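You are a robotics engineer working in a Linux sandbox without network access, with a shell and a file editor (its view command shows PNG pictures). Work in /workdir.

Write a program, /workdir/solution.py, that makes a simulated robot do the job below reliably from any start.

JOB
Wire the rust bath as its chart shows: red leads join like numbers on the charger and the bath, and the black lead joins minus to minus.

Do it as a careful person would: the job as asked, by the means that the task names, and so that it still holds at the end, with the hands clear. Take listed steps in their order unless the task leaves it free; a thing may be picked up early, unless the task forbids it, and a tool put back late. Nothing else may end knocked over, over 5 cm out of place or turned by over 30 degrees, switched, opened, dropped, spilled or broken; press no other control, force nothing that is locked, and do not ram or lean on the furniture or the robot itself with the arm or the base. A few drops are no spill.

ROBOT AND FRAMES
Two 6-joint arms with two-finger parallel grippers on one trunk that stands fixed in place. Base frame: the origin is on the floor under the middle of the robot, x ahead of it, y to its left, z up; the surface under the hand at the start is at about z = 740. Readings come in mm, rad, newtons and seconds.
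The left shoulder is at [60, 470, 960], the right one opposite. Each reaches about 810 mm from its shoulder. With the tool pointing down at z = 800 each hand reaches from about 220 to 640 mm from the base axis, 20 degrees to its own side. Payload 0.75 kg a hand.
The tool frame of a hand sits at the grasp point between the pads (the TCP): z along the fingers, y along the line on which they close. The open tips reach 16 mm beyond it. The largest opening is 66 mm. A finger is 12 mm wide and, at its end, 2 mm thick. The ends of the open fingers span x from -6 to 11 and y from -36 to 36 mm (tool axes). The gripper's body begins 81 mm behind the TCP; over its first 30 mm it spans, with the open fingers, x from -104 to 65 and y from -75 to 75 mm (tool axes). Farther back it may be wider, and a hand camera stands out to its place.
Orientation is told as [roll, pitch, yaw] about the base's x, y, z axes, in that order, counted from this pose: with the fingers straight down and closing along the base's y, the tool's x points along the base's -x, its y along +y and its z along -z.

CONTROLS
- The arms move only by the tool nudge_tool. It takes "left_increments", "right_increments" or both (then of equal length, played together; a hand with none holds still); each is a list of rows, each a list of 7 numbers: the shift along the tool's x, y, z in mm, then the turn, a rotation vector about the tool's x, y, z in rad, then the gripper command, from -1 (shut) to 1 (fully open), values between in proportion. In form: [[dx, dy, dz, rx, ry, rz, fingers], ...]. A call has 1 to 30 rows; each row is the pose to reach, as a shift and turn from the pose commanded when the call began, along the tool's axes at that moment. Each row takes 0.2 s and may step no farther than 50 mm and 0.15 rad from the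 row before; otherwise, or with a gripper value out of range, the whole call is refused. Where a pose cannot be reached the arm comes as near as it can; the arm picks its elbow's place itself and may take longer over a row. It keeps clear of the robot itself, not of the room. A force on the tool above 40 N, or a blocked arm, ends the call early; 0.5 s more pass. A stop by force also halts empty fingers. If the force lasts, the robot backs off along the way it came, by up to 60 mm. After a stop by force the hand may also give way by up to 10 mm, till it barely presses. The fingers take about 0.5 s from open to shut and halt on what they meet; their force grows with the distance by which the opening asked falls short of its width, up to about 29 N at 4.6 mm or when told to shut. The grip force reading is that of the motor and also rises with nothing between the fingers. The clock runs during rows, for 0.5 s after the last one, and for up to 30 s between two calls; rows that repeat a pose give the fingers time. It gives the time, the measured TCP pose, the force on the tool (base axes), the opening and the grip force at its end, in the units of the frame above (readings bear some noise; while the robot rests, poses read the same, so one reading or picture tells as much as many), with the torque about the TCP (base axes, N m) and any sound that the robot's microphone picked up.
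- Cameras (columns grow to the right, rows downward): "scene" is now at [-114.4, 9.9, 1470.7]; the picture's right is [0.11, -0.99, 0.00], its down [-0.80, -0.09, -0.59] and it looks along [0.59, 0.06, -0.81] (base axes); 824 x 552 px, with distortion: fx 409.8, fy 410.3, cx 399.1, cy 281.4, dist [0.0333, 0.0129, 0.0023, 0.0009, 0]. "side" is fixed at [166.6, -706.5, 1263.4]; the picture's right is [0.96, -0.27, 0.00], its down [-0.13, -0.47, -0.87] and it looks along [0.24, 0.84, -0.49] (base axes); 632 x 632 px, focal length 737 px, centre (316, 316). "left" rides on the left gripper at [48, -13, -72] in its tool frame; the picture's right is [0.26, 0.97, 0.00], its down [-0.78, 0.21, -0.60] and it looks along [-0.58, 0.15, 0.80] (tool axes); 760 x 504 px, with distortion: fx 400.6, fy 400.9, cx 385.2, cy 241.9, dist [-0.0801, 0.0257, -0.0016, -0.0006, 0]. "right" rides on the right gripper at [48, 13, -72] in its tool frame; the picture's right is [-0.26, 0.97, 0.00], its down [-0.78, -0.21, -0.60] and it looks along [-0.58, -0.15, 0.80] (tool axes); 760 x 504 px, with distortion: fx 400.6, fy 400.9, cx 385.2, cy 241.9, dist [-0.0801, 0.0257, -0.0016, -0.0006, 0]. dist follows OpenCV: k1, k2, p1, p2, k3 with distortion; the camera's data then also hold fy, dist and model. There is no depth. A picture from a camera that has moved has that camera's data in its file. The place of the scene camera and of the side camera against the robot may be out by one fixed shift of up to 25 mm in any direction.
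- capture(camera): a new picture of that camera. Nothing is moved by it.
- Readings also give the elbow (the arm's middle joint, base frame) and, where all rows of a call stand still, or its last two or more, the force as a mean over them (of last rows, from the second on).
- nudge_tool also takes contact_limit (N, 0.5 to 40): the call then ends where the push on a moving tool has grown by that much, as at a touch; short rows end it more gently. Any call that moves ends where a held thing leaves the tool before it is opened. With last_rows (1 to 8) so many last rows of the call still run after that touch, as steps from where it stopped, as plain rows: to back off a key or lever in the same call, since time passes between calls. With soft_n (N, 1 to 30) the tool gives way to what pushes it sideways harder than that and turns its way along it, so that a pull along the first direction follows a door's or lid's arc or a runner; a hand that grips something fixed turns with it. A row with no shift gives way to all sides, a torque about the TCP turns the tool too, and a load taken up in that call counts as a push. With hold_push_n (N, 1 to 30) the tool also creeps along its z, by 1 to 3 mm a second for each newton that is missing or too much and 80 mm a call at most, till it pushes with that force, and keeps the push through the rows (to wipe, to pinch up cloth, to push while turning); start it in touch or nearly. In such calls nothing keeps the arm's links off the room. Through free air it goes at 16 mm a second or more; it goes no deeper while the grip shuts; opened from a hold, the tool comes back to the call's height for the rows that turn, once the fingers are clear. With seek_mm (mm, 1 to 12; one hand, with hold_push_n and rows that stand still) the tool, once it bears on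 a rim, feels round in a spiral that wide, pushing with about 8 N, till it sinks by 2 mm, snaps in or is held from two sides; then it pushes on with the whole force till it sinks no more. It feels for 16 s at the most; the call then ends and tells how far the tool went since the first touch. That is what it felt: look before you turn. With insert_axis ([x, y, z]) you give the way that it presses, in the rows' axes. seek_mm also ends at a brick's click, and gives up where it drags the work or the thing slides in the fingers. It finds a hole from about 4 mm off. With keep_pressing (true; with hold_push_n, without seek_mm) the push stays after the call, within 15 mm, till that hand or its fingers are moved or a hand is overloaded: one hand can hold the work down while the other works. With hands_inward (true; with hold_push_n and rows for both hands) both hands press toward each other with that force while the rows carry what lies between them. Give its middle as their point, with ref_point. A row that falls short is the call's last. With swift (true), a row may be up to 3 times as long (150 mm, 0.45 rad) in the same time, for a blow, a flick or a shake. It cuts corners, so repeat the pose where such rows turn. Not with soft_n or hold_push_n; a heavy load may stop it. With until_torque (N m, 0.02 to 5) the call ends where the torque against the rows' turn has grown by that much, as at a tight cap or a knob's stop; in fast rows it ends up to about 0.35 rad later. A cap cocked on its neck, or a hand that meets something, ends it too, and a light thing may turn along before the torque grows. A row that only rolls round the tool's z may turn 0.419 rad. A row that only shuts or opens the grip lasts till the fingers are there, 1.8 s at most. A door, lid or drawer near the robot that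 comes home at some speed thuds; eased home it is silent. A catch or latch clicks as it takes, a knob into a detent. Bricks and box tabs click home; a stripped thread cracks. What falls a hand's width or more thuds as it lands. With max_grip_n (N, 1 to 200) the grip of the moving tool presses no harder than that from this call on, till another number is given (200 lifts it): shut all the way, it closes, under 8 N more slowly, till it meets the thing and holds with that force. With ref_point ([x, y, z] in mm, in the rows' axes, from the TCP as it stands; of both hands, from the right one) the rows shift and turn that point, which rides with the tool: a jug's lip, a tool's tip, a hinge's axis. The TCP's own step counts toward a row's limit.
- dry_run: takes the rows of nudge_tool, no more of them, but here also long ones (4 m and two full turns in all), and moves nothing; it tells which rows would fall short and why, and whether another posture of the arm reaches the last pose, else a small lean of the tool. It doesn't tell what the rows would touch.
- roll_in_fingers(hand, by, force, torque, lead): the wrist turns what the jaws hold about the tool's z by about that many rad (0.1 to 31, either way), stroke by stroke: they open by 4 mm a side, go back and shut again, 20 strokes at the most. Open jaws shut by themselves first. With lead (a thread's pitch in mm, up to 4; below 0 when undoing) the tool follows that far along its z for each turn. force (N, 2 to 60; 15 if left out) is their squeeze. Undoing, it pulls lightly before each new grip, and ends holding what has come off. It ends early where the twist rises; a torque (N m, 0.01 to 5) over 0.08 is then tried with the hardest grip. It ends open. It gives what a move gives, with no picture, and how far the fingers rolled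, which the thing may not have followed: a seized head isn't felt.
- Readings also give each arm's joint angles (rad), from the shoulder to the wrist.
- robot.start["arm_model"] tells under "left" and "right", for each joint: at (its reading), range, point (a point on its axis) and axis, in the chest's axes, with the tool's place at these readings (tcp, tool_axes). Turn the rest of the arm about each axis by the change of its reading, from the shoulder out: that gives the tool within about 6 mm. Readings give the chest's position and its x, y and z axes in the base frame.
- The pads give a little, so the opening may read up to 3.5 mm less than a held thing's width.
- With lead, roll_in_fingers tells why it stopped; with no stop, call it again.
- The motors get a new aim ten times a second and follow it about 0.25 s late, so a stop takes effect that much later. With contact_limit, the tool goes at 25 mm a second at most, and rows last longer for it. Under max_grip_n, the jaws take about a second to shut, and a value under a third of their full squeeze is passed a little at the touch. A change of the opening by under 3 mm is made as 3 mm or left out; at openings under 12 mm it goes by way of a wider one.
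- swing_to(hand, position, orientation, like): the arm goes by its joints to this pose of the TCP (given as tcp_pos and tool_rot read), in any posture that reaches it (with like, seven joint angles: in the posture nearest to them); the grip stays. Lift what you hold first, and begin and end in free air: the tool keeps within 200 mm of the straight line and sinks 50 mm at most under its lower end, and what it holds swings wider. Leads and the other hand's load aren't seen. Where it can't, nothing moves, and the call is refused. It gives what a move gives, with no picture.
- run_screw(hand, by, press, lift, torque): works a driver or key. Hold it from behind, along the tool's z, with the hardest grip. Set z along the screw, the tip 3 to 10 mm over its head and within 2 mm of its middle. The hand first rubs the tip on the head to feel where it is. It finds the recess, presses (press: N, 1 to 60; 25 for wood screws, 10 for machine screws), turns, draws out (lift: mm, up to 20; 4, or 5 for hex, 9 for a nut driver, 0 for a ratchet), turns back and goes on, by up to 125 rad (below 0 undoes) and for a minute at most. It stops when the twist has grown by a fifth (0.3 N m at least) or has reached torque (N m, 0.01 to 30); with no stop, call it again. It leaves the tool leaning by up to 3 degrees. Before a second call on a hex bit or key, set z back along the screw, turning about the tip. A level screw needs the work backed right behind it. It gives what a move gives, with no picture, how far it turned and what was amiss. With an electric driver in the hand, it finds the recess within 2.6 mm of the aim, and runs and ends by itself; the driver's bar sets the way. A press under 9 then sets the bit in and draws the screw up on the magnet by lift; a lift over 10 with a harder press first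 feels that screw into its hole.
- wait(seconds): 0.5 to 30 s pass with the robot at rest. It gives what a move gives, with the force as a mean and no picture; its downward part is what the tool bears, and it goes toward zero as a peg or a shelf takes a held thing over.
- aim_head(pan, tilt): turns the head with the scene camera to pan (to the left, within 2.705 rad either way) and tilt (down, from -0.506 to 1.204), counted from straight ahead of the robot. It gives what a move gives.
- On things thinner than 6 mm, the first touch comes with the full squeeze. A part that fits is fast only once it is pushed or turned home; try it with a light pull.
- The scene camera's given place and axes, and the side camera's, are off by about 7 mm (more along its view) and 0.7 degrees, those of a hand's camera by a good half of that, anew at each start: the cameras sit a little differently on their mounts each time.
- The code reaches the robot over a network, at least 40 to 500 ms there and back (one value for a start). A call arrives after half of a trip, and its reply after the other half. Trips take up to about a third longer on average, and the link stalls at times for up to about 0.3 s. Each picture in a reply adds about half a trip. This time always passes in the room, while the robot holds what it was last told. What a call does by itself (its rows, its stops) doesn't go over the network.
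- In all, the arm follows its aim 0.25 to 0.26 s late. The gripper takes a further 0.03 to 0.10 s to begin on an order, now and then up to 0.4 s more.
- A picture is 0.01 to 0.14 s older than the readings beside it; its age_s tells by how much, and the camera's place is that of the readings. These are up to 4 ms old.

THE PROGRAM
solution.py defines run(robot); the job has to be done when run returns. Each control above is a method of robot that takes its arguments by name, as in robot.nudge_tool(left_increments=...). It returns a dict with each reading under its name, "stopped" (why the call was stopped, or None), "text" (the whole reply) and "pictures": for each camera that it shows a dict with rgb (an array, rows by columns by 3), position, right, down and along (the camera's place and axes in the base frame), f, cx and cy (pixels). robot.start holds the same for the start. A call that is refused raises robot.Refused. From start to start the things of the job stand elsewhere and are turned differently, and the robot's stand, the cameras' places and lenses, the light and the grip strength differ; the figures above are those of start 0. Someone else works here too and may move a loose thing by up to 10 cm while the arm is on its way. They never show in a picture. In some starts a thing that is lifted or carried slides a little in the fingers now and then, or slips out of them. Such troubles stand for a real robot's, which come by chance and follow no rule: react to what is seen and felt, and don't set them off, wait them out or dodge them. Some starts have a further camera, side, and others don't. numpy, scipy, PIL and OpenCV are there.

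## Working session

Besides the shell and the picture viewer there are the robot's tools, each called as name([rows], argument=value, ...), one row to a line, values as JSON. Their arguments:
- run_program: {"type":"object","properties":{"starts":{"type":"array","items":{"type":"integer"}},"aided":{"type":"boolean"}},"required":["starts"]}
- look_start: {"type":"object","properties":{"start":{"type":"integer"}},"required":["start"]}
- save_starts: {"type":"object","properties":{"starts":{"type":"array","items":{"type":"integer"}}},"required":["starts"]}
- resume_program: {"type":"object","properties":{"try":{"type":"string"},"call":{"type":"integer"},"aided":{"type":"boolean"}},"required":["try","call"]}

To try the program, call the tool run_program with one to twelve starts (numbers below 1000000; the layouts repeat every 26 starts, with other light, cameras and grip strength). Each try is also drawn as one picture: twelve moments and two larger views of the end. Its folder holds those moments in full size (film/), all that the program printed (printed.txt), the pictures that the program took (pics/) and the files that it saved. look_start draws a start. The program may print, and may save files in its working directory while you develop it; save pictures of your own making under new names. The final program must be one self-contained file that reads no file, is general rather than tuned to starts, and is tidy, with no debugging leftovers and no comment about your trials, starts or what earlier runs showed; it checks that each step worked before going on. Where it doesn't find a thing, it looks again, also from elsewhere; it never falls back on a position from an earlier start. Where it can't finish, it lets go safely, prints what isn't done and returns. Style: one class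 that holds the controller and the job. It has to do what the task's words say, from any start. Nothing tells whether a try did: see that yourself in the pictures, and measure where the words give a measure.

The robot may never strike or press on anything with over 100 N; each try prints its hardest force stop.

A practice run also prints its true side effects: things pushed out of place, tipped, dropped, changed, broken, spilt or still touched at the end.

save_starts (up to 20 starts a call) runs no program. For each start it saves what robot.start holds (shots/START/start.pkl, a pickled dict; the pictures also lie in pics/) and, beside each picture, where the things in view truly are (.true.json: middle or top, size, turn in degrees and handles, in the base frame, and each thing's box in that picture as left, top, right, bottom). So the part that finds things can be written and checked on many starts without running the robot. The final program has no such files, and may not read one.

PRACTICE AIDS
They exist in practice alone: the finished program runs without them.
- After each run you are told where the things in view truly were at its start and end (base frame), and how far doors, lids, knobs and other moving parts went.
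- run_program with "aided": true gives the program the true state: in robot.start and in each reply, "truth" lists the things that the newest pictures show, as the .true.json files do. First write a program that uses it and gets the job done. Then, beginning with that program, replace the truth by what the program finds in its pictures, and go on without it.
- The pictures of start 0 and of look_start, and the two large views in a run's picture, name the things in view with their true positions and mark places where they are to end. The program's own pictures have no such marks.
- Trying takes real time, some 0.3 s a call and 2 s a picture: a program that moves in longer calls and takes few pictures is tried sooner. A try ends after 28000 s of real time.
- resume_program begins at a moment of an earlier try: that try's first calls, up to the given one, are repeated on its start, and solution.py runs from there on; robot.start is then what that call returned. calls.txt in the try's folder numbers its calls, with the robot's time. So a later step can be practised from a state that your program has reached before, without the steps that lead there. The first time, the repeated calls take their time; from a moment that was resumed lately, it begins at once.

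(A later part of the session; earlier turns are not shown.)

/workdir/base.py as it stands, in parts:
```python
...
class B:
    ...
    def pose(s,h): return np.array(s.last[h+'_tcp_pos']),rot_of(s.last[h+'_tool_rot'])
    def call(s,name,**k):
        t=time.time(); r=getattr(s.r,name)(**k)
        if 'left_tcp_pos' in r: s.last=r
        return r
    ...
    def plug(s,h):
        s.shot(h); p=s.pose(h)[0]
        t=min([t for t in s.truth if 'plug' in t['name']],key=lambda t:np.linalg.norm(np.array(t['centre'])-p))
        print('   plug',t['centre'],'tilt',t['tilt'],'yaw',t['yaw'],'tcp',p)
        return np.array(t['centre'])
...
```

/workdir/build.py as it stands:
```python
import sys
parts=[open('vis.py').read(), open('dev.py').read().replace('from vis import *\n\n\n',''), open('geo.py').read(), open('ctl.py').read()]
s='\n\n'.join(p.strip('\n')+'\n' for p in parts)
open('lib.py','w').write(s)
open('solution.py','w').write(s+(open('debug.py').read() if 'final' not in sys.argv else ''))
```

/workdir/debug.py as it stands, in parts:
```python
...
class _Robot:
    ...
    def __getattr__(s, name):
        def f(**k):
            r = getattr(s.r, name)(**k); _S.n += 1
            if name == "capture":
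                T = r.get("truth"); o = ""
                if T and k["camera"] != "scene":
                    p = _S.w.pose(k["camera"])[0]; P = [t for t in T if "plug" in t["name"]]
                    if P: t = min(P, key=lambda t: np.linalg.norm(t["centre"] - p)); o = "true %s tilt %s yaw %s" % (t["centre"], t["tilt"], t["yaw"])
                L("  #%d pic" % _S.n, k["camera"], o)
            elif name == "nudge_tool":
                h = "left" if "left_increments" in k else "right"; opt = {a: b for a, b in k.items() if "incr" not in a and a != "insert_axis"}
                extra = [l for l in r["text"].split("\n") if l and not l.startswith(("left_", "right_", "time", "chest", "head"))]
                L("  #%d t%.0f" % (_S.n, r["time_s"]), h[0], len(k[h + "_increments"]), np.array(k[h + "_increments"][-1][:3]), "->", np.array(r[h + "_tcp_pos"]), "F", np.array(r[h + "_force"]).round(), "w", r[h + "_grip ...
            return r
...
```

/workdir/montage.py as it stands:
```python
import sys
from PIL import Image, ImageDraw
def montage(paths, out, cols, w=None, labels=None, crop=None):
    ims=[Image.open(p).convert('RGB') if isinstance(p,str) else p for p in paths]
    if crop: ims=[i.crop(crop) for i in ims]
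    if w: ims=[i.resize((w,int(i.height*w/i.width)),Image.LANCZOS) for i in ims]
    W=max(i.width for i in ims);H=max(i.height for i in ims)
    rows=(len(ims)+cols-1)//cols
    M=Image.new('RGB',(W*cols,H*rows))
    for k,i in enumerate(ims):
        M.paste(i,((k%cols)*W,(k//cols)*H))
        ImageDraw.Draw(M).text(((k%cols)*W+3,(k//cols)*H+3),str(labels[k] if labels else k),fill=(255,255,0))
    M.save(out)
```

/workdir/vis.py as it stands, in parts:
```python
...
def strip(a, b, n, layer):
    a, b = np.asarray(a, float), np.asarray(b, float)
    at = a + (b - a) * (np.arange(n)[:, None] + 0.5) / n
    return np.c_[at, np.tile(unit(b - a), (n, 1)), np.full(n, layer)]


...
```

```bash
cd /workdir && cut -c1-230 runs/011_start0/log.txt | head -118
```

```text
wire 2
 survey
    #1 t2 l 8 [-28.6 328.3  55.3] -> [ 300.7  426.8 1030.2] F [ 2. -1.  2.] w 66.1  ["left joints allow a turn about the tool's z of: [3.142, -2.793]"]
    #2 t4 r 7 [  32.7 -306.4   18.3] -> [ 301.8 -427.1 1028.8] F [3. 0. 2.] w 66.1  ["right joints allow a turn about the tool's z of: [2.793, -3.142]"]
    #4 pic scene 
    dev charger [508.9 159.1 819.8] [-0.   0.1  4.7] d [-11.1 109.1  -0.2] score 0.76
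    dev bath [ 509.9 -101.3  846.2] [-0.1 -0.1 -0. ] d [ -10.1 -151.3    0.2] score 0.85
    plugs R[ 342 -247  747]95/99 R[ 215 -244  747]98/96 K[ 312 -268  747]90/99 R[ 266 -216  747]92/97 R[ 396 -209  747]91/97 R[340 283 747]86/94 K[304 262 747]82/93 R[221 286 747]88/85 R[257 313 747]76/91 R[415 321 747]75/91 K[ 49
 next_step 2
  = (plugR[ 396. -209.],charger)
 shift plugR[ 396. -209.] left
  take right plugR[ 396. -209.] False
     #5 t13 r 14 [-69.8 199.9 120.9] -> [ 368.7 -232.2  912.5] F [-3. -2. -0.] w 66.1  ["right joints allow a turn about the tool's z of: [3.491, -2.443]"]
     #6 t14 r 3 [-24.9   0.2  67.6] -> [ 390.1 -207.6  848.4] F [-2. -2.  1.] w 66.1  ["right joints allow a turn about the tool's z of: [3.491, -2.443]"]
   spot right plugR[ 396. -209.]
      #7 pic right true [406.0, -204.0, 747.0] tilt 90 yaw 176.0
      plugs R[ 405 -205  743]100/100
    = ([ 405.4 -204.5  742.8],[-0.1 -1.   0. ])
     #8 t16 r 2 [-3.9  6.8 55.2] -> [ 402.7 -203.2  795.2] F [-2. -3.  1.] w 23.8  ["right joints allow a turn about the tool's z of: [3.316, -2.618]"]
     #9 pic right true [406.0, -204.0, 747.0] tilt 90 yaw 176.0
     plugs R[ 407 -206  745]40/95
     #10 t17 r 1 [ 2.7  6.3 20.8] -> [ 405.1 -205.2  774.6] F [-1. -2.  1.] w 23.8  ["right joints allow a turn about the tool's z of: [3.316, -2.793]"]
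     #11 t18 r 1 [0.9 2.  0.5] -> [ 406.  -204.9  774.1] F [-1.  1.  2.] w 23.8  ["right joints allow a turn about the tool's z of: [3.316, -2.793]"]
     #12 t19 r 1 [ 1.3  2.6 -0.3] -> [ 403.9 -205.1  772.9] F [1. 2. 1.] w 23.8  ["right joints allow a turn about the tool's z of: [3.316, -2.793]"]
     #13 pic right true [406.0, -204.0, 747.0] tilt 90 yaw 176.0
     plugs R[ 408 -207  746]93/87
   touch_down right [ 403.9 -206.6  757.5] R[ 85. -19.   0.]
      #14 t22 r 11 [ 1.6  8.6 25.6] -> [ 404.  -206.5  759.6] F [-3. -2.  4.] w 24.1 {'contact_limit': 5} ["right joints allow a turn about the tool's z of: [3.316, -2.793]", "stopped in row 9 (right hand): the force on the tool c
     #15 t23 r 3 [0. 0. 0.] -> [ 403.9 -206.1  759.5] F [2. 1. 0.] w 13.6  ["right joints allow a turn about the tool's z of: [3.316, -2.793]"]
     #16 t25 r 4 [  0.1 -29.4 -85.1] -> [ 400.  -210.6  836.4] F [-0. -0. -3.] w 13.6  ["right joints allow a turn about the tool's z of: [3.491, -2.618]"]
     #17 pic right true [404.0, -210.0, 825.0] tilt 92 yaw 57.0
   gauge view
    = 0.85 p [-0.2 -0.1 13. ] slant 90.1
   mount [(array([0., 0., 0.]), 0.0), (array([ 6.1,  0. , -7. ]), np.float64(0.85))] offset [array([0., 0., 0.]), array([11.4,  2.1, -0. ])]
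  lay [ 295.  -157.5  747.5] [-0.1 -1.   0. ] 0
     #18 t27 r 4 [-47.5  89.9 -39.3] -> [ 309.7 -156.1  847.3] F [-1. -1. -2.] w 13.6  ["right joints allow a turn about the tool's z of: [3.491, -2.443]"]
     #19 t28 r 2 [-0.2  4.2 67.3] -> [ 311.  -147.9  796.5] F [0. 1. 2.] w 13.6  ["right joints allow a turn about the tool's z of: [3.491, -2.443]"]
     #20 t29 r 1 [ 8.4  4.1 16.2] -> [ 306.5 -155.1  780.1] F [1. 1. 1.] w 13.6  ["right joints allow a turn about the tool's z of: [3.491, -2.443]"]
   touch_down right [ 306.4 -155.4  755. ] R[84.  0.  0.]
      #21 t31 r 15 [ 0.5  0.3 37. ] -> [ 305.  -156.6  762. ] F [0. 1. 5.] w 13.6 {'contact_limit': 5} ["right joints allow a turn about the tool's z of: [3.491, -2.443]", "stopped in row 10 (right hand): the force on the tool cha
      #22 t33 r 8 [-1.4 -1.3 19.5] -> [ 305.6 -155.7  761.9] F [-2. -0.  2.] w 13.6 {'contact_limit': 8} ["right joints allow a turn about the tool's z of: [3.491, -2.443]", "stopped in row 4 (right hand): the force on the tool ch
     #23 t34 r 3 [0. 0. 0.] -> [ 305.5 -155.7  761.9] F [ 0.  0. -0.] w 29.7  ["right joints allow a turn about the tool's z of: [3.491, -2.443]"]
     #24 t35 r 2 [ -0.1   0.2 -60. ] -> [ 303.2 -160.2  809.9] F [-0. -0. -2.] w 29.7  ["right joints allow a turn about the tool's z of: [3.491, -2.443]"]
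 survey
    #25 t37 r 4 [   2.6    1.5 -110.1] -> [ 303.4 -160.2  919.6] F [ 1. -1. -2.] w 29.7  ["right joints allow a turn about the tool's z of: [3.491, -2.443]"]
    #26 t40 r 13 [ 271.2  -24.9 -104. ] -> [ 298.  -428.7 1030.2] F [ 2.  0. -1.] w 65.5  ["right joints allow a turn about the tool's z of: [2.793, -3.142]"]
    #27 pic scene 
    dev charger [508.9 159.1 819.8] [-0.   0.1  4.9] d [-11.1 109.1  -0.2] score 0.76
    dev bath [ 509.9 -101.2  846.2] [-0.1 -0.1 -0. ] d [ -10.1 -151.2    0.2] score 0.86
    plugs R[ 342 -247  747]96/98 R[ 215 -244  747]99/95 R[ 294 -163  747]92/98 K[ 312 -268  747]90/99 R[ 266 -216  747]93/96 R[340 283 747]86/92 K[305 262 747]84/92 R[415 321 747]77/93 R[257 313 747]78/90 R[221 286 747]86/84 K[ 49
 next_step 2
  = (plugR[ 294. -163.],bath)
 take right plugR[ 294. -163.] True
    #28 t46 r 15 [  8.5 249.3 135.6] -> [ 292.6 -180.2  909. ] F [-4. -4. -1.] w 65.5  ["right joints allow a turn about the tool's z of: [3.316, -2.618]"]
    #29 t47 r 3 [-65.1  -8.4  32.9] -> [ 305.6 -151.4  845. ] F [-2. -4.  1.] w 65.5  ["right joints allow a turn about the tool's z of: [3.316, -2.618]"]
  spot right plugR[ 294. -163.]
     #30 pic right true [303.0, -157.0, 748.0] tilt 88 yaw -57.0
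     plugs R[ 298 -156  746]100/100 R[ 269 -210  746]100/98 R[ 346 -245  741]99/97 K[ 315 -266  741]62/81 R[ 217 -237  750]30/74
   = ([ 298.4 -156.2  745.9],[-0.1 -1.  -0. ])
    #31 t49 r 2 [-36.9   6.8  39.2] -> [ 300.9 -144.8  792.1] F [-1. -1.  1.] w 30.4  ["right joints allow a turn about the tool's z of: [3.316, -2.618]"]
    #32 t50 r 1 [1.5 1.3 2.3] -> [ 299.4 -145.7  789. ] F [2. 2. 1.] w 30.4  ["right joints allow a turn about the tool's z of: [3.316, -2.618]"]
    #33 t51 r 1 [ 2.7 -0.1 -0.8] -> [ 297.9 -147.1  790. ] F [-2. -3.  2.] w 30.4  ["right joints allow a turn about the tool's z of: [3.316, -2.618]"]
    #34 pic right true [303.0, -157.0, 748.0] tilt 88 yaw -57.0
    plugs R[ 300 -157  747]100/100
    #35 t52 r 1 [-12.6  -3.4  16.1] -> [ 298.4 -148.9  772.7] F [-2. -3.  2.] w 30.4  ["right joints allow a turn about the tool's z of: [3.316, -2.618]"]
    #36 t53 r 1 [-3.  -2.6  1.6] -> [ 300.8 -148.6  769. ] F [-3. -4.  2.] w 30.4  ["right joints allow a turn about the tool's z of: [3.316, -2.618]"]
    #37 pic right true [303.0, -157.0, 748.0] tilt 88 yaw -57.0
    plugs R[ 301 -157  748]100/99
  touch_down right [ 302.  -148.4  752.7] R[84.  0. 39.]
     #38 t55 r 12 [-18.8  -1.1  22.7] -> [ 303.5 -148.8  756.1] F [-1. -3. -0.] w 30.4 {'contact_limit': 5} ["right joints allow a turn about the tool's z of: [3.316, -2.618]", "stopped in row 8 (right hand): the force on the tool
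    #39 t57 r 3 [0. 0. 0.] -> [ 303.6 -148.8  756.1] F [-0.  0.  0.] w 13.6  ["right joints allow a turn about the tool's z of: [3.316, -2.618]"]
    #40 t58 r 4 [ 56.5   0.1 -70. ] -> [ 301.5 -152.2  833.2] F [-1. -1. -3.] w 13.6  ["right joints allow a turn about the tool's z of: [3.316, -2.618]"]
    #41 pic right true [302.0, -161.0, 826.0] tilt 90 yaw -16.0
  gauge view
   = 0.75 p [ 0.2 -0.4 12.5] slant 49.9
  mount [(array([0., 0., 0.]), 0.0), (array([ 5.8,  0.1, -6.6]), np.float64(0.95))] offset [array([0., 0., 0.]), array([7.4, 5.2, 0. ])]
 insert bath 2
    #42 t62 r 17 [  12.3    4.1 -124.1] -> [307.8 -84.8 947.8] F [-1. -2. -1.] w 13.6  ["right joints allow a turn about the tool's z of: [1.571, -4.538]"]
    #43 t64 r 3 [-31.5  73.8  34.1] -> [350.6  -9.7 942.2] F [-2. -5. -1.] w 13.6  ["right joints allow a turn about the tool's z of: [1.571, -4.363]"]
    #44 t65 r 2 [-36.6  -1.   28.9] -> [397.   -9.5 936.2] F [-4. -5. -1.] w 13.6  ["right joints allow a turn about the tool's z of: [1.745, -4.189]"]
    #45 pic right true [399.0, -3.0, 925.0] tilt 17 yaw -175.0
  gauge view
   = 0.65 p [ 0.7 -0.2 11.3] slant 50.3
    dev bath [514.2 -98.7 841.2] [ 0.7  2.  -1.1] d [-3.2 -2.6 -4.9] score 0.72
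    #46 t66 r 3 [-9.6 -2.9 41.6] -> [429.2 -11.3 910.2] F [0. 1. 2.] w 13.6  ["right joints allow a turn about the tool's z of: [1.396, -4.712]"]
    #47 t67 r 1 [ 6.1 -1.2  1.2] -> [426.5 -12.5 903. ] F [1. 2. 2.] w 13.6  ["right joints allow a turn about the tool's z of: [1.396, -4.712]"]
    #48 pic right true [430.0, -4.0, 894.0] tilt 1 yaw -175.0
  gauge view
   = 0.51 p [ 1.  -0.1 10.6] slant 56.4
    dev bath [ 520.9 -101.1  845.3] [-0.2 -0.2 -0.7] d [ 1.7 -3.6 -1.2] score 0.66
    #49 t68 r 2 [-10.7  -1.7  34.6] -> [455.2 -14.7 883.7] F [-2. -5.  0.] w 13.6  ["right joints allow a turn about the tool's z of: [1.222, -4.712]"]
    #50 t69 r 1 [-5.9  0.2  1. ] -> [460.  -15.6 885.8] F [-4. -3.  1.] w 13.6  ["right joints allow a turn about the tool's z of: [1.222, -4.712]"]
    #51 t70 r 1 [-1.4  1.  -1.7] -> [460.3 -14.6 887.1] F [-2. -4.  1.] w 13.6  ["right joints allow a turn about the tool's z of: [1.222, -4.712]"]
    #52 pic right true [464.0, -5.0, 880.0] tilt 7 yaw -176.0
  gauge view
   = 0.56 p [ 0.6 -0.2 11.3] slant 54.6
    dev bath [ 522.7 -100.5  844.2] [ 0.  -0.1 -0.3] d [ 1.  -0.8 -0.5] score 0.56
    #53 t71 r 1 [-7.8  0.1 11.6] -> [473.5 -14.1 890.9] F [-2. -5.  0.] w 13.6  ["right joints allow a turn about the tool's z of: [1.396, -4.712]"]
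    #54 t72 r 1 [ 2.9 -0.9  3.1] -> [474.3 -14.2 887.1] F [-4. -5.  1.] w 13.6  ["right joints allow a turn about the tool's z of: [1.396, -4.712]"]
    #55 t73 r 1 [ 0.3 -0.8  0.2] -> [474.3 -14.2 886.6] F [-3. -6.  1.] w 13.6  ["right joints allow a turn about the tool's z of: [1.396, -4.712]"]
    #56 t78 r 10 [0. 0. 0.] -> [475.3 -14.9 873.1] F [-1. -3.  1.] w 13.6 {'hold_push_n': 14, 'seek_mm': 4} ["right joints allow a turn about the tool's z of: [1.222, -4.712]", 'the right tool went since the first touch: [0.2, -0.
    #57 pic right true [479.0, -6.0, 865.0] tilt 5 yaw -176.0
  gauge view
   = 0.29 p [-0.5 -0.  10. ] slant 51.3
    #58 t94 r 10 [0. 0. 0.] -> [476.8 -15.5 868.4] F [-1. -2.  2.] w 13.6 {'hold_push_n': 22, 'seek_mm': 4} ["right joints allow a turn about the tool's z of: [1.222, -4.712]", 'the right tool went since the first touch: [0.6, -0.
    #59 pic right true [480.0, -6.0, 861.0] tilt 1 yaw -176.0
  gauge view
   = 0.34 p [ 1.2 -0.1 10.6] slant 59.4
    #60 t96 r 3 [0. 0. 0.] -> [476.7 -15.4 868.4] F [-2. -4. -0.] w 25.5  ["right joints allow a turn about the tool's z of: [1.222, -4.712]"]
    #61 t98 r 4 [ 13.5  -2.3 -45.1] -> [434.6 -16.  868.5] F [ 3.  5. -2.] w 25.5  ["right joints allow a turn about the tool's z of: [1.047, -4.887]"]
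  standing right bath 2
     #62 pic right true [480.0, -6.0, 861.0] tilt 1 yaw -176.0
     dev bath [ 522.3 -100.8  844.4] [-0.2 -0.3 -0.2] d [-0.8 -0.6  0.2] score 0.39
   = (17.47,0.47)
    #63 t99 r 3 [-50.1  -2.  -68.2] -> [404.8 -16.1 950. ] F [ 3.  5. -1.] w 25.5  ["right joints allow a turn about the tool's z of: [1.222, -4.712]"]
 survey
    #64 t102 r 10 [ -25.9 -418.1 -115.1] -> [ 299.8 -430.  1027.6] F [ 0.  1. -2.] w 65.8  ["right joints allow a turn about the tool's z of: [2.793, -3.142]"]
    #65 pic scene 
```

```bash
cd /workdir && cat > pushes.py <<'E'
import sys,re,glob
for d in sorted(glob.glob('runs/'+sys.argv[1]+'*')):
    L=open(d+'/log.txt').read().split('\n'); print(d)
    for i,l in enumerate(L):
        if l.strip().startswith('insert'): print(l.strip())
        if 'hold_push' in l:
            l=re.sub(r'"(left|right) joints allow[^"]*",? ?','',l); l=re.sub(r"the (left|right) tool went since the first touch",'went',l)
            print('  ',l.strip().split()[0],l[l.index('->'):][:260].replace("'hold_push_n'","F").replace("'seek_mm'","s"), '|',L[i+1].strip()[12:])
        if l.strip().startswith('standing'): print('    standing',L[i+1].strip(),L[i+3].strip())
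E
python3 pushes.py 011_start0; python3 pushes.py 011_start6 | cut -c1-330
```

```text
runs/011_start0
insert bath 2
   #56 -> [475.3 -14.9 873.1] F [-1. -3.  1.] w 13.6 {F: 14, s: 4} ['went: [0.2, -0.6, -6.5]', 'stopped in row 10 (right hand): it sank and bears again, or is held from two sides; the commanded pose is now the measured one'] | t true [479.0, -6.0, 865.0] tilt 5 yaw -176.0
   #58 -> [476.8 -15.5 868.4] F [-1. -2.  2.] w 13.6 {F: 22, s: 4} ['went: [0.6, -0.5, -4.5]', 'stopped in row 10 (right hand): it sank and bears again, or is held from two sides; the commanded pose is now the measured one'] | t true [480.0, -6.0, 861.0] tilt 1 yaw -176.0
    standing #62 pic right true [480.0, -6.0, 861.0] tilt 1 yaw -176.0 = (17.47,0.47)
insert charger 2
   #130 -> [517.7 198.4 845.5] F [-2.  1.  3.] w 13.3 {F: 14, s: 4} ['went: [0.5, -2.9, -5.3]', 'stopped in row 10 (left hand): it sank and bears again, or is held from two sides; the commanded pose is now the measured one'] | t true [516.0, 200.0, 827.0] tilt 90 yaw -86.0
    standing #134 pic left true [481.0, 206.0, 827.0] tilt 90 yaw -84.0 = (16.67,0.01)
insert charger 4
   #172 -> [497.4 123.5 846. ] F [-2.  1.  3.] w 13.6 {F: 14, s: 4} ['went: [-1.2, -0.7, -15.4]', 'heard: snap', 'stopped in row 10 (left hand): it sank and bears again, or is held from two sides; the commanded pose is now the measured one'] | t true [507.0, 129.0, 831.0] tilt 1 yaw 5.0
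    standing #176 pic left true [507.0, 129.0, 831.0] tilt 0 yaw 5.0 !! the left hand does not see the charger
insert bath 4
   #232 -> [ 479.2 -193.1  868.6] F [-2. -2.  2.] w 13.6 {F: 14, s: 4} ['went: [0.6, -4.9, -9.6]', 'heard: snap', 'stopped in row 10 (right hand): it sank and bears again, or is held from two sides; the commanded pose is now the measured one'] | ht true [483.0, -184.0, 858.0] tilt 1 yaw -179.0
    standing #236 pic right true [483.0, -183.0, 858.0] tilt 1 yaw -179.0 = (15.83,0.28)
insert charger minus
   #285 -> [501.3  86.1 847.1] F [-1.  0.  2.] w 13.6 {F: 14, s: 4} ['went: [-1.6, 0.6, -15.1]', 'heard: snap', 'stopped in row 10 (left hand): it sank and bears again, or is held from two sides; the commanded pose is now the measured one'] | t true [510.0, 91.0, 832.0] tilt 0 yaw 4.0
    standing #289 pic left true [510.0, 91.0, 832.0] tilt 0 yaw 4.0 = (15.50,0.57)
insert bath minus
   #329 -> [ 492.1 -112.7  870.5] F [-4. -1.  2.] w 13.6 {F: 14, s: 4} ['went: [1.6, -7.7, -11.6]', 'stopped in row 10 (right hand): it sank and bears again, or is held from two sides; the commanded pose is now the measured one'] | ht true [496.0, -102.0, 862.0] tilt 2 yaw 146.0
    standing #333 pic right true [496.0, -102.0, 862.0] tilt 1 yaw 147.0 = (19.39,0.40)
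insert charger 3
   #363 -> [494.3 161.9 847. ] F [-1.  1.  1.] w 13.6 {F: 14, s: 4} ['went: [-3.8, 0.9, -14.7]', 'stopped in row 10 (left hand): it sank and bears again, or is held from two sides; the commanded pose is now the measured one'] | t true [503.0, 167.0, 833.0] tilt 2 yaw 4.0
    standing #367 pic left true [504.0, 167.0, 833.0] tilt 1 yaw 4.0 !! the left hand does not see the charger
insert bath 3
   #404 -> [ 562.6 -200.1  873.5] F [-4. -1.  2.] w 13.6 {F: 14, s: 4} ['went: [-0.8, -9.0, -6.3]', 'stopped in row 10 (right hand): it sank and bears again, or is held from two sides; the commanded pose is now the measured one'] | ht true [568.0, -190.0, 867.0] tilt 7 yaw 167.0
    standing #408 pic right true [480.0, -190.0, 858.0] tilt 1 yaw -175.0 = (24.24,0.83)
insert charger 1
runs/011_start6
insert bath 2
   #66 -> [503.7 -35.7 885.6] F [ 7.  2. 10.] w 13.6 {F: 14, s: 4} ['went: [0.7, -0.6, -2.0]'] | t true [507.0, -30.0, 872.0] tilt 13 yaw 48.0
   #68 -> [499.5 -46.9 865.7] F [-2. -3.  1.] w 13.4 {F: 22, s: 4} ['went: [-4.9, -11.1, -20.1]', 'stopped in row 10 (right hand): it sank and bears again, or is held from two sides; the commanded pose is now the measured one'] | t true [500.0, -41.0, 857.0] tilt 69 yaw 71.0
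    standing #72 pic right true [504.0, -42.0, 853.0] tilt 90 yaw 64.0 = (32.69,0.20)
insert charger 2
   #131 -> [502.2 131.4 856.9] F [-1.  0.  1.] w 13.4 {F: 14, s: 4} ['went: [-7.0, -3.2, -5.7]', 'stopped in row 10 (left hand): it sank and bears again, or is held from two sides; the commanded pose is now the measured one'] | t true [515.0, 155.0, 844.0] tilt 28 yaw -22.0
   #133 -> [504.  127.  842.5] F [-0.  2.  2.] w 13.6 {F: 22, s: 4} ['went: [1.0, -1.5, -13.6]', 'stopped in row 10 (left hand): it sank and bears again, or is held from two sides; the commanded pose is now the measured one'] | t true [519.0, 152.0, 833.0] tilt 65 yaw -38.0
    standing #137 pic left true [490.0, 153.0, 837.0] tilt 52 yaw -52.0 = (24.58,0.13)
insert charger 4
   #181 -> [503.3  60.9 851.6] F [-0.  0.  2.] w 13.6 {F: 14, s: 4} ['went: [-5.0, 0.2, -12.1]', 'stopped in row 10 (left hand): it sank and bears again, or is held from two sides; the commanded pose is now the measured one'] | t true [515.0, 82.0, 836.0] tilt 2 yaw -1.0
   #183 -> [503.3  59.5 846.5] F [1. 0. 3.] w 13.6 {F: 22, s: 4} ['went: [0.4, 0.1, -5.1]', 'heard: snap', 'stopped in row 10 (left hand): it sank and bears again, or is held from two sides; the commanded pose is now the measured one'] | t true [516.0, 83.0, 831.0] tilt 0 yaw -2.0
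    standing #187 pic left true [516.0, 83.0, 831.0] tilt 0 yaw -2.0 = (14.18,0.57)
insert bath 4
   #227 -> [ 497.9 -207.3  881.4] F [-2. -0.  2.] w 13.6 {F: 14, s: 4} ['went: [1.4, -0.3, -6.4]', 'stopped in row 10 (right hand): it sank and bears again, or is held from two sides; the commanded pose is now the measured one'] | ht true [502.0, -204.0, 866.0] tilt 5 yaw 144.0
   #229 -> [ 502.5 -207.1  872.1] F [-2. -1.  4.] w 13.4 {F: 22, s: 4} ['went: [3.2, -0.1, -9.4]', 'heard: snap', 'stopped in row 10 (right hand): it sank and bears again, or is held from two sides; the commanded pose is now the measured one'] | ht true [506.0, -204.0, 857.0] tilt 0 yaw 149.0
    standing #233 pic right true [506.0, -204.0, 857.0] tilt 0 yaw 149.0 !! the right hand does not see the bath
insert charger minus
   #270 -> [498.8  22.1 865.6] F [ 5. -6.  9.] w 13.6 {F: 14, s: 4} ['went: [-10.2, -2.2, -1.3]'] | t true [513.0, 42.0, 846.0] tilt 12 yaw 0.0
   #272 -> [503.4  24.7 848.6] F [-3.  3.  2.] w 13.6 {F: 22, s: 4} ['went: [4.4, 2.6, -16.4]', 'heard: snap', 'stopped in row 10 (left hand): it sank and bears again, or is held from two sides; the commanded pose is now the measured one'] | t true [516.0, 45.0, 831.0] tilt 0 yaw -1.0
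    standing #276 pic left true [516.0, 45.0, 831.0] tilt 0 yaw -1.0 = (15.69,0.55)
insert bath minus
   #316 -> [ 518.4 -123.8  876. ] F [ 0. -1.  0.] w 13.4 {F: 14, s: 4} ['went: [-0.8, -5.1, -9.8]', 'stopped in row 10 (right hand): it sank and bears again, or is held from two sides; the commanded pose is now the measured one'] | ht true [521.0, -119.0, 864.0] tilt 2 yaw 148.0
    standing #320 pic right true [522.0, -119.0, 864.0] tilt 1 yaw 148.0 = (21.36,0.42)
insert charger 3
   #362 -> [504.2  98.4 849.3] F [-2.  2.  1.] w 13.6 {F: 14, s: 4} ['went: [-4.0, 1.5, -12.3]', 'stopped in row 10 (left hand): it sank and bears again, or is held from two sides; the commanded pose is now the measured one'] | t true [516.0, 83.0, 831.0] tilt 0 yaw -4.0
    standing #366 pic left true [516.0, 83.0, 831.0] tilt 0 yaw -4.0 = (18.77,0.67)
insert bath 3
```

```bash
cd /workdir && cat > ov.py <<'E'
import sys,glob
from montage import *
d=glob.glob('runs/'+sys.argv[1]+'*')[0]; n=[int(a) for a in sys.argv[2].split(',')]
box=eval(sys.argv[3]) if len(sys.argv)>3 else (130,0,630,330); cols=int(sys.argv[4]) if len(sys.argv)>4 else min(len(n),3)
montage([d+'/o%03d.jpg'%k for k in n],'v/a.png',cols,crop=box,labels=n,w=int(sys.argv[5]) if len(sys.argv)>5 else None)
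E
python3 ov.py 011_start0 41,45,48,52,59,62
```

```text
(no output)
```

View /workdir/v/a.png

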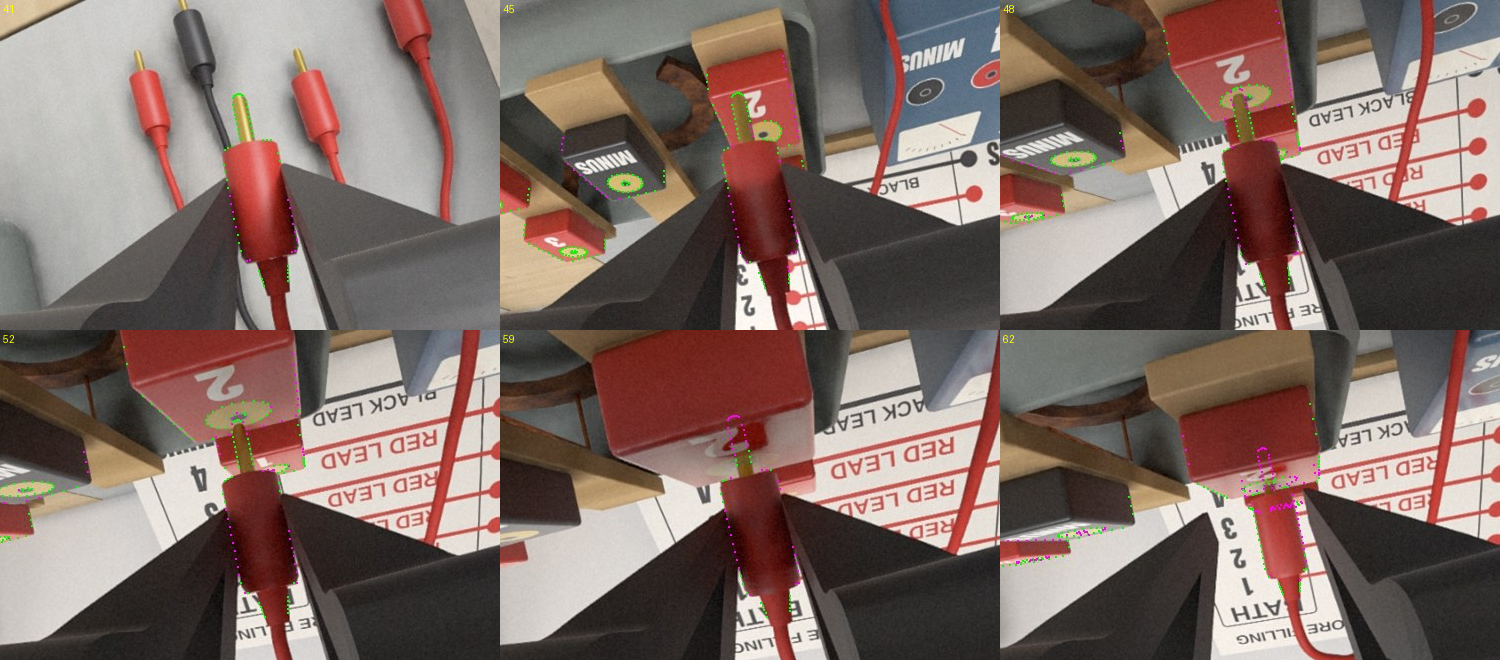

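```bash
cd /workdir
python3 - <<'E'
s=open('/workdir/debug.py').read()
s=s.replace('''extra = [l for l in r["text"].split("\\n") if l and not l.startswith(("left_", "right_", "time", "chest", "head"))]''','''extra = [l.replace("the commanded pose is now the measured one", "RB").replace(" tool went since the first touch", "").replace("the force on the tool changed", "touch")[:110] for l in r["text"].split("\\n") if l and not l.startswith(("left", "right", "time", "chest", "head "))]''')
open('/workdir/debug.py','w').write(s)
E
cat > e8.py <<'E'
def run(robot):
    b=B(robot); h='right'; D=[]
    def go(row,n=3,**k):
        r=b.call('nudge_tool',**{h+'_increments':[[*map(float,row),-1.]]*n},**k)
        D.append((np.array(row),{k:v for k,v in r.items() if k not in('pictures','truth')})); return r
    D.append((np.zeros(6),{k:v for k,v in robot.start.items() if k not in('pictures','truth')}))
    p,R=b.pose(h); dn=R.T@[0,0,-1.]
    for i in range(11):
        r=go(np.r_[4*dn,0,0,0]); print(i,r[h+'_tcp_pos'],r[h+'_tool_rot'],r[h+'_force'],r[h+'_wrist_torque'],r[h+'_joint angles'],r['stopped'],'snap' in r['text'])
        if r['stopped']: break
    b.plug(h)
    for k in range(6):
        for s in (1,-2,1): go(np.eye(6)[k]*s*(5 if k<3 else .04))
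    pickle.dump(D,open('data.pkl','wb'))
E
cat base.py e8.py > solution.py; sed -n 54,58p runs/011_start0/calls.txt | cut -c1-150
```

```text
54 72.1 s nudge_tool
55 73.0 s nudge_tool
56 78.5 s nudge_tool
57 78.6 s capture
58 94.3 s nudge_tool
```

resume_program(try="011_start0", call=55, aided=true)

```text
start 0: the program ran to its end; ended at 109 s after 30 calls; force stops 0; side effects: rb lead3 b is still touched; picture: runs/012_start0/film.png
truly, at the start (base frame, mm): red lead middle [229.0, 30.0, 743.0]; red banana plug middle [233.0, 299.0, 747.0], turned 178.0 degrees; red banana plug middle [225.0, -239.0, 747.0], turned 177.0 degrees; red lead middle [272.0, 58.0, 743.0]; red banana plug middle [269.0, 327.0, 747.0], turned 179.0 degrees; red banana plug middle [276.0, -211.0, 747.0], turned 179.0 degrees; red lead middle [352.0, 27.0, 743.0]; red banana plug middle [352.0, 296.0, 747.0], turned -180.0 degrees; red banana plug middle [352.0, -242.0, 747.0], turned 180.0 degrees; red lead middle [417.0, 65.0, 743.0]; red banana plug middle [427.0, 333.0, 747.0], turned 176.0 degrees; red banana plug middle [406.0, -204.0, 747.0], turned 176.0 degrees; black lead middle [319.0, 6.0, 743.0]; black banana plug middle [316.0, 275.0, 747.0], turned 179.0 degrees; black banana plug middle [322.0, -263.0, 747.0], turned 179.0 degrees; grey rust bath middle [516.0, -92.0, 793.0], turned -90.0 degrees
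truly, at the end (base frame, mm): red lead middle [229.0, 30.0, 743.0]; red banana plug middle [233.0, 299.0, 747.0], turned 178.0 degrees; red banana plug middle [225.0, -239.0, 747.0], turned 177.0 degrees; red lead middle [272.0, 58.0, 743.0]; red banana plug middle [269.0, 327.0, 747.0], turned 179.0 degrees; red banana plug middle [276.0, -211.0, 747.0], turned 179.0 degrees; red lead middle [352.0, 27.0, 743.0]; red banana plug middle [352.0, 296.0, 747.0], turned -180.0 degrees; red banana plug middle [352.0, -242.0, 747.0], turned -180.0 degrees; red lead middle [477.0, 98.0, 801.0]; red banana plug middle [433.0, 308.0, 748.0], turned 173.0 degrees; red banana plug middle [492.0, -6.0, 867.0], turned -158.0 degrees; black lead middle [319.0, 6.0, 743.0]; black banana plug middle [316.0, 275.0, 747.0], turned -179.0 degrees; black banana plug middle [322.0, -263.0, 747.0], turned -179.0 degrees; grey rust bath middle [516.0, -92.0, 793.0], turned -90.0 degrees
0 [474.7, -14.0, 884.1] [0.007, -0.92, -0.044] [-1.0, -1.2, 0.9] [-0.08, 0.01, -0.08] [1.065, 0.787, 0.0, 1.211, -1.052, 0.951, 1.672] None False
1 [475.2, -13.8, 881.6] [0.012, -0.92, -0.048] [-0.9, 0.2, 0.3] [-0.07, 0.02, -0.11] [1.065, 0.792, 0.0, 1.211, -1.059, 0.946, 1.681] None False
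2 [475.4, -13.4, 880.1] [0.014, -0.922, -0.047] [-3.8, -3.3, 5.1] [-0.08, 0.13, -0.07] [1.063, 0.794, 0.0, 1.211, -1.063, 0.944, 1.684] None False
3 [475.5, -13.3, 880.0] [0.01, -0.925, -0.045] [-9.0, -7.9, 9.0] [-0.18, 0.26, 0.0] [1.065, 0.796, 0.0, 1.211, -1.066, 0.944, 1.686] None False
4 [475.9, -13.3, 880.2] [0.009, -0.932, -0.042] [-9.0, -8.5, 10.5] [-0.31, 0.23, -0.06] [1.065, 0.798, 0.0, 1.211, -1.075, 0.944, 1.693] None False
5 [476.7, -13.1, 880.1] [0.012, -0.939, -0.045] [-8.8, -7.9, 12.7] [-0.34, 0.22, -0.15] [1.065, 0.799, 0.0, 1.213, -1.086, 0.944, 1.702] None False
6 [477.5, -12.9, 879.8] [0.009, -0.946, -0.042] [-9.1, -9.6, 15.3] [-0.4, 0.21, -0.15] [1.065, 0.803, 0.0, 1.213, -1.096, 0.944, 1.707] None False
7 [480.6, -13.8, 878.5] [0.019, -0.953, -0.052] [-6.7, -7.5, 16.8] [-0.33, 0.12, -0.17] [1.061, 0.806, 0.0, 1.213, -1.11, 0.939, 1.723] None False
8 [482.1, -13.8, 878.0] [0.028, -0.958, -0.059] [-4.6, -6.4, 16.6] [-0.33, 0.09, -0.15] [1.059, 0.81, 0.0, 1.213, -1.119, 0.934, 1.733] None False
9 [483.5, -13.7, 877.6] [0.028, -0.964, -0.059] [-5.3, -8.4, 18.0] [-0.31, 0.09, -0.13] [1.058, 0.813, 0.0, 1.211, -1.126, 0.932, 1.738] None False
10 [485.3, -13.9, 876.9] [0.038, -0.967, -0.07] [-2.2, -6.3, 18.8] [-0.31, 0.08, -0.14] [1.054, 0.815, 0.0, 1.211, -1.134, 0.929, 1.749] None False
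   plug [488.0, -4.0, 872.0] tilt 15 yaw -173.0 tcp [485.3 -13.9 876.9]
```

```bash
cd /workdir && ls && wc -l vis.py dev.py geo.py ctl.py debug.py build.py
```

```text
an1.py
an2.py
base.py
build.py
cal_f.py
camlib.py
ctl.py
dbg.py
debug.py
dev.py
devfits.pkl
ds.py
e1.py
e2.py
e3.py
e4.py
e5.py
e6.py
e7.py
e8.py
geo.py
layouts.pkl
lib.py
montage.py
mounts.pkl
ov.py
pics
prep.py
pushes.py
runs
shots
showrun.py
solution.py
start0
t0.py
t1.py
t2.py
t3.py
t4.py
t5.py
t6.py
v
vis.py
  307 vis.py
  109 dev.py
   62 geo.py
  512 ctl.py
   78 debug.py
    5 build.py
 1073 total
```

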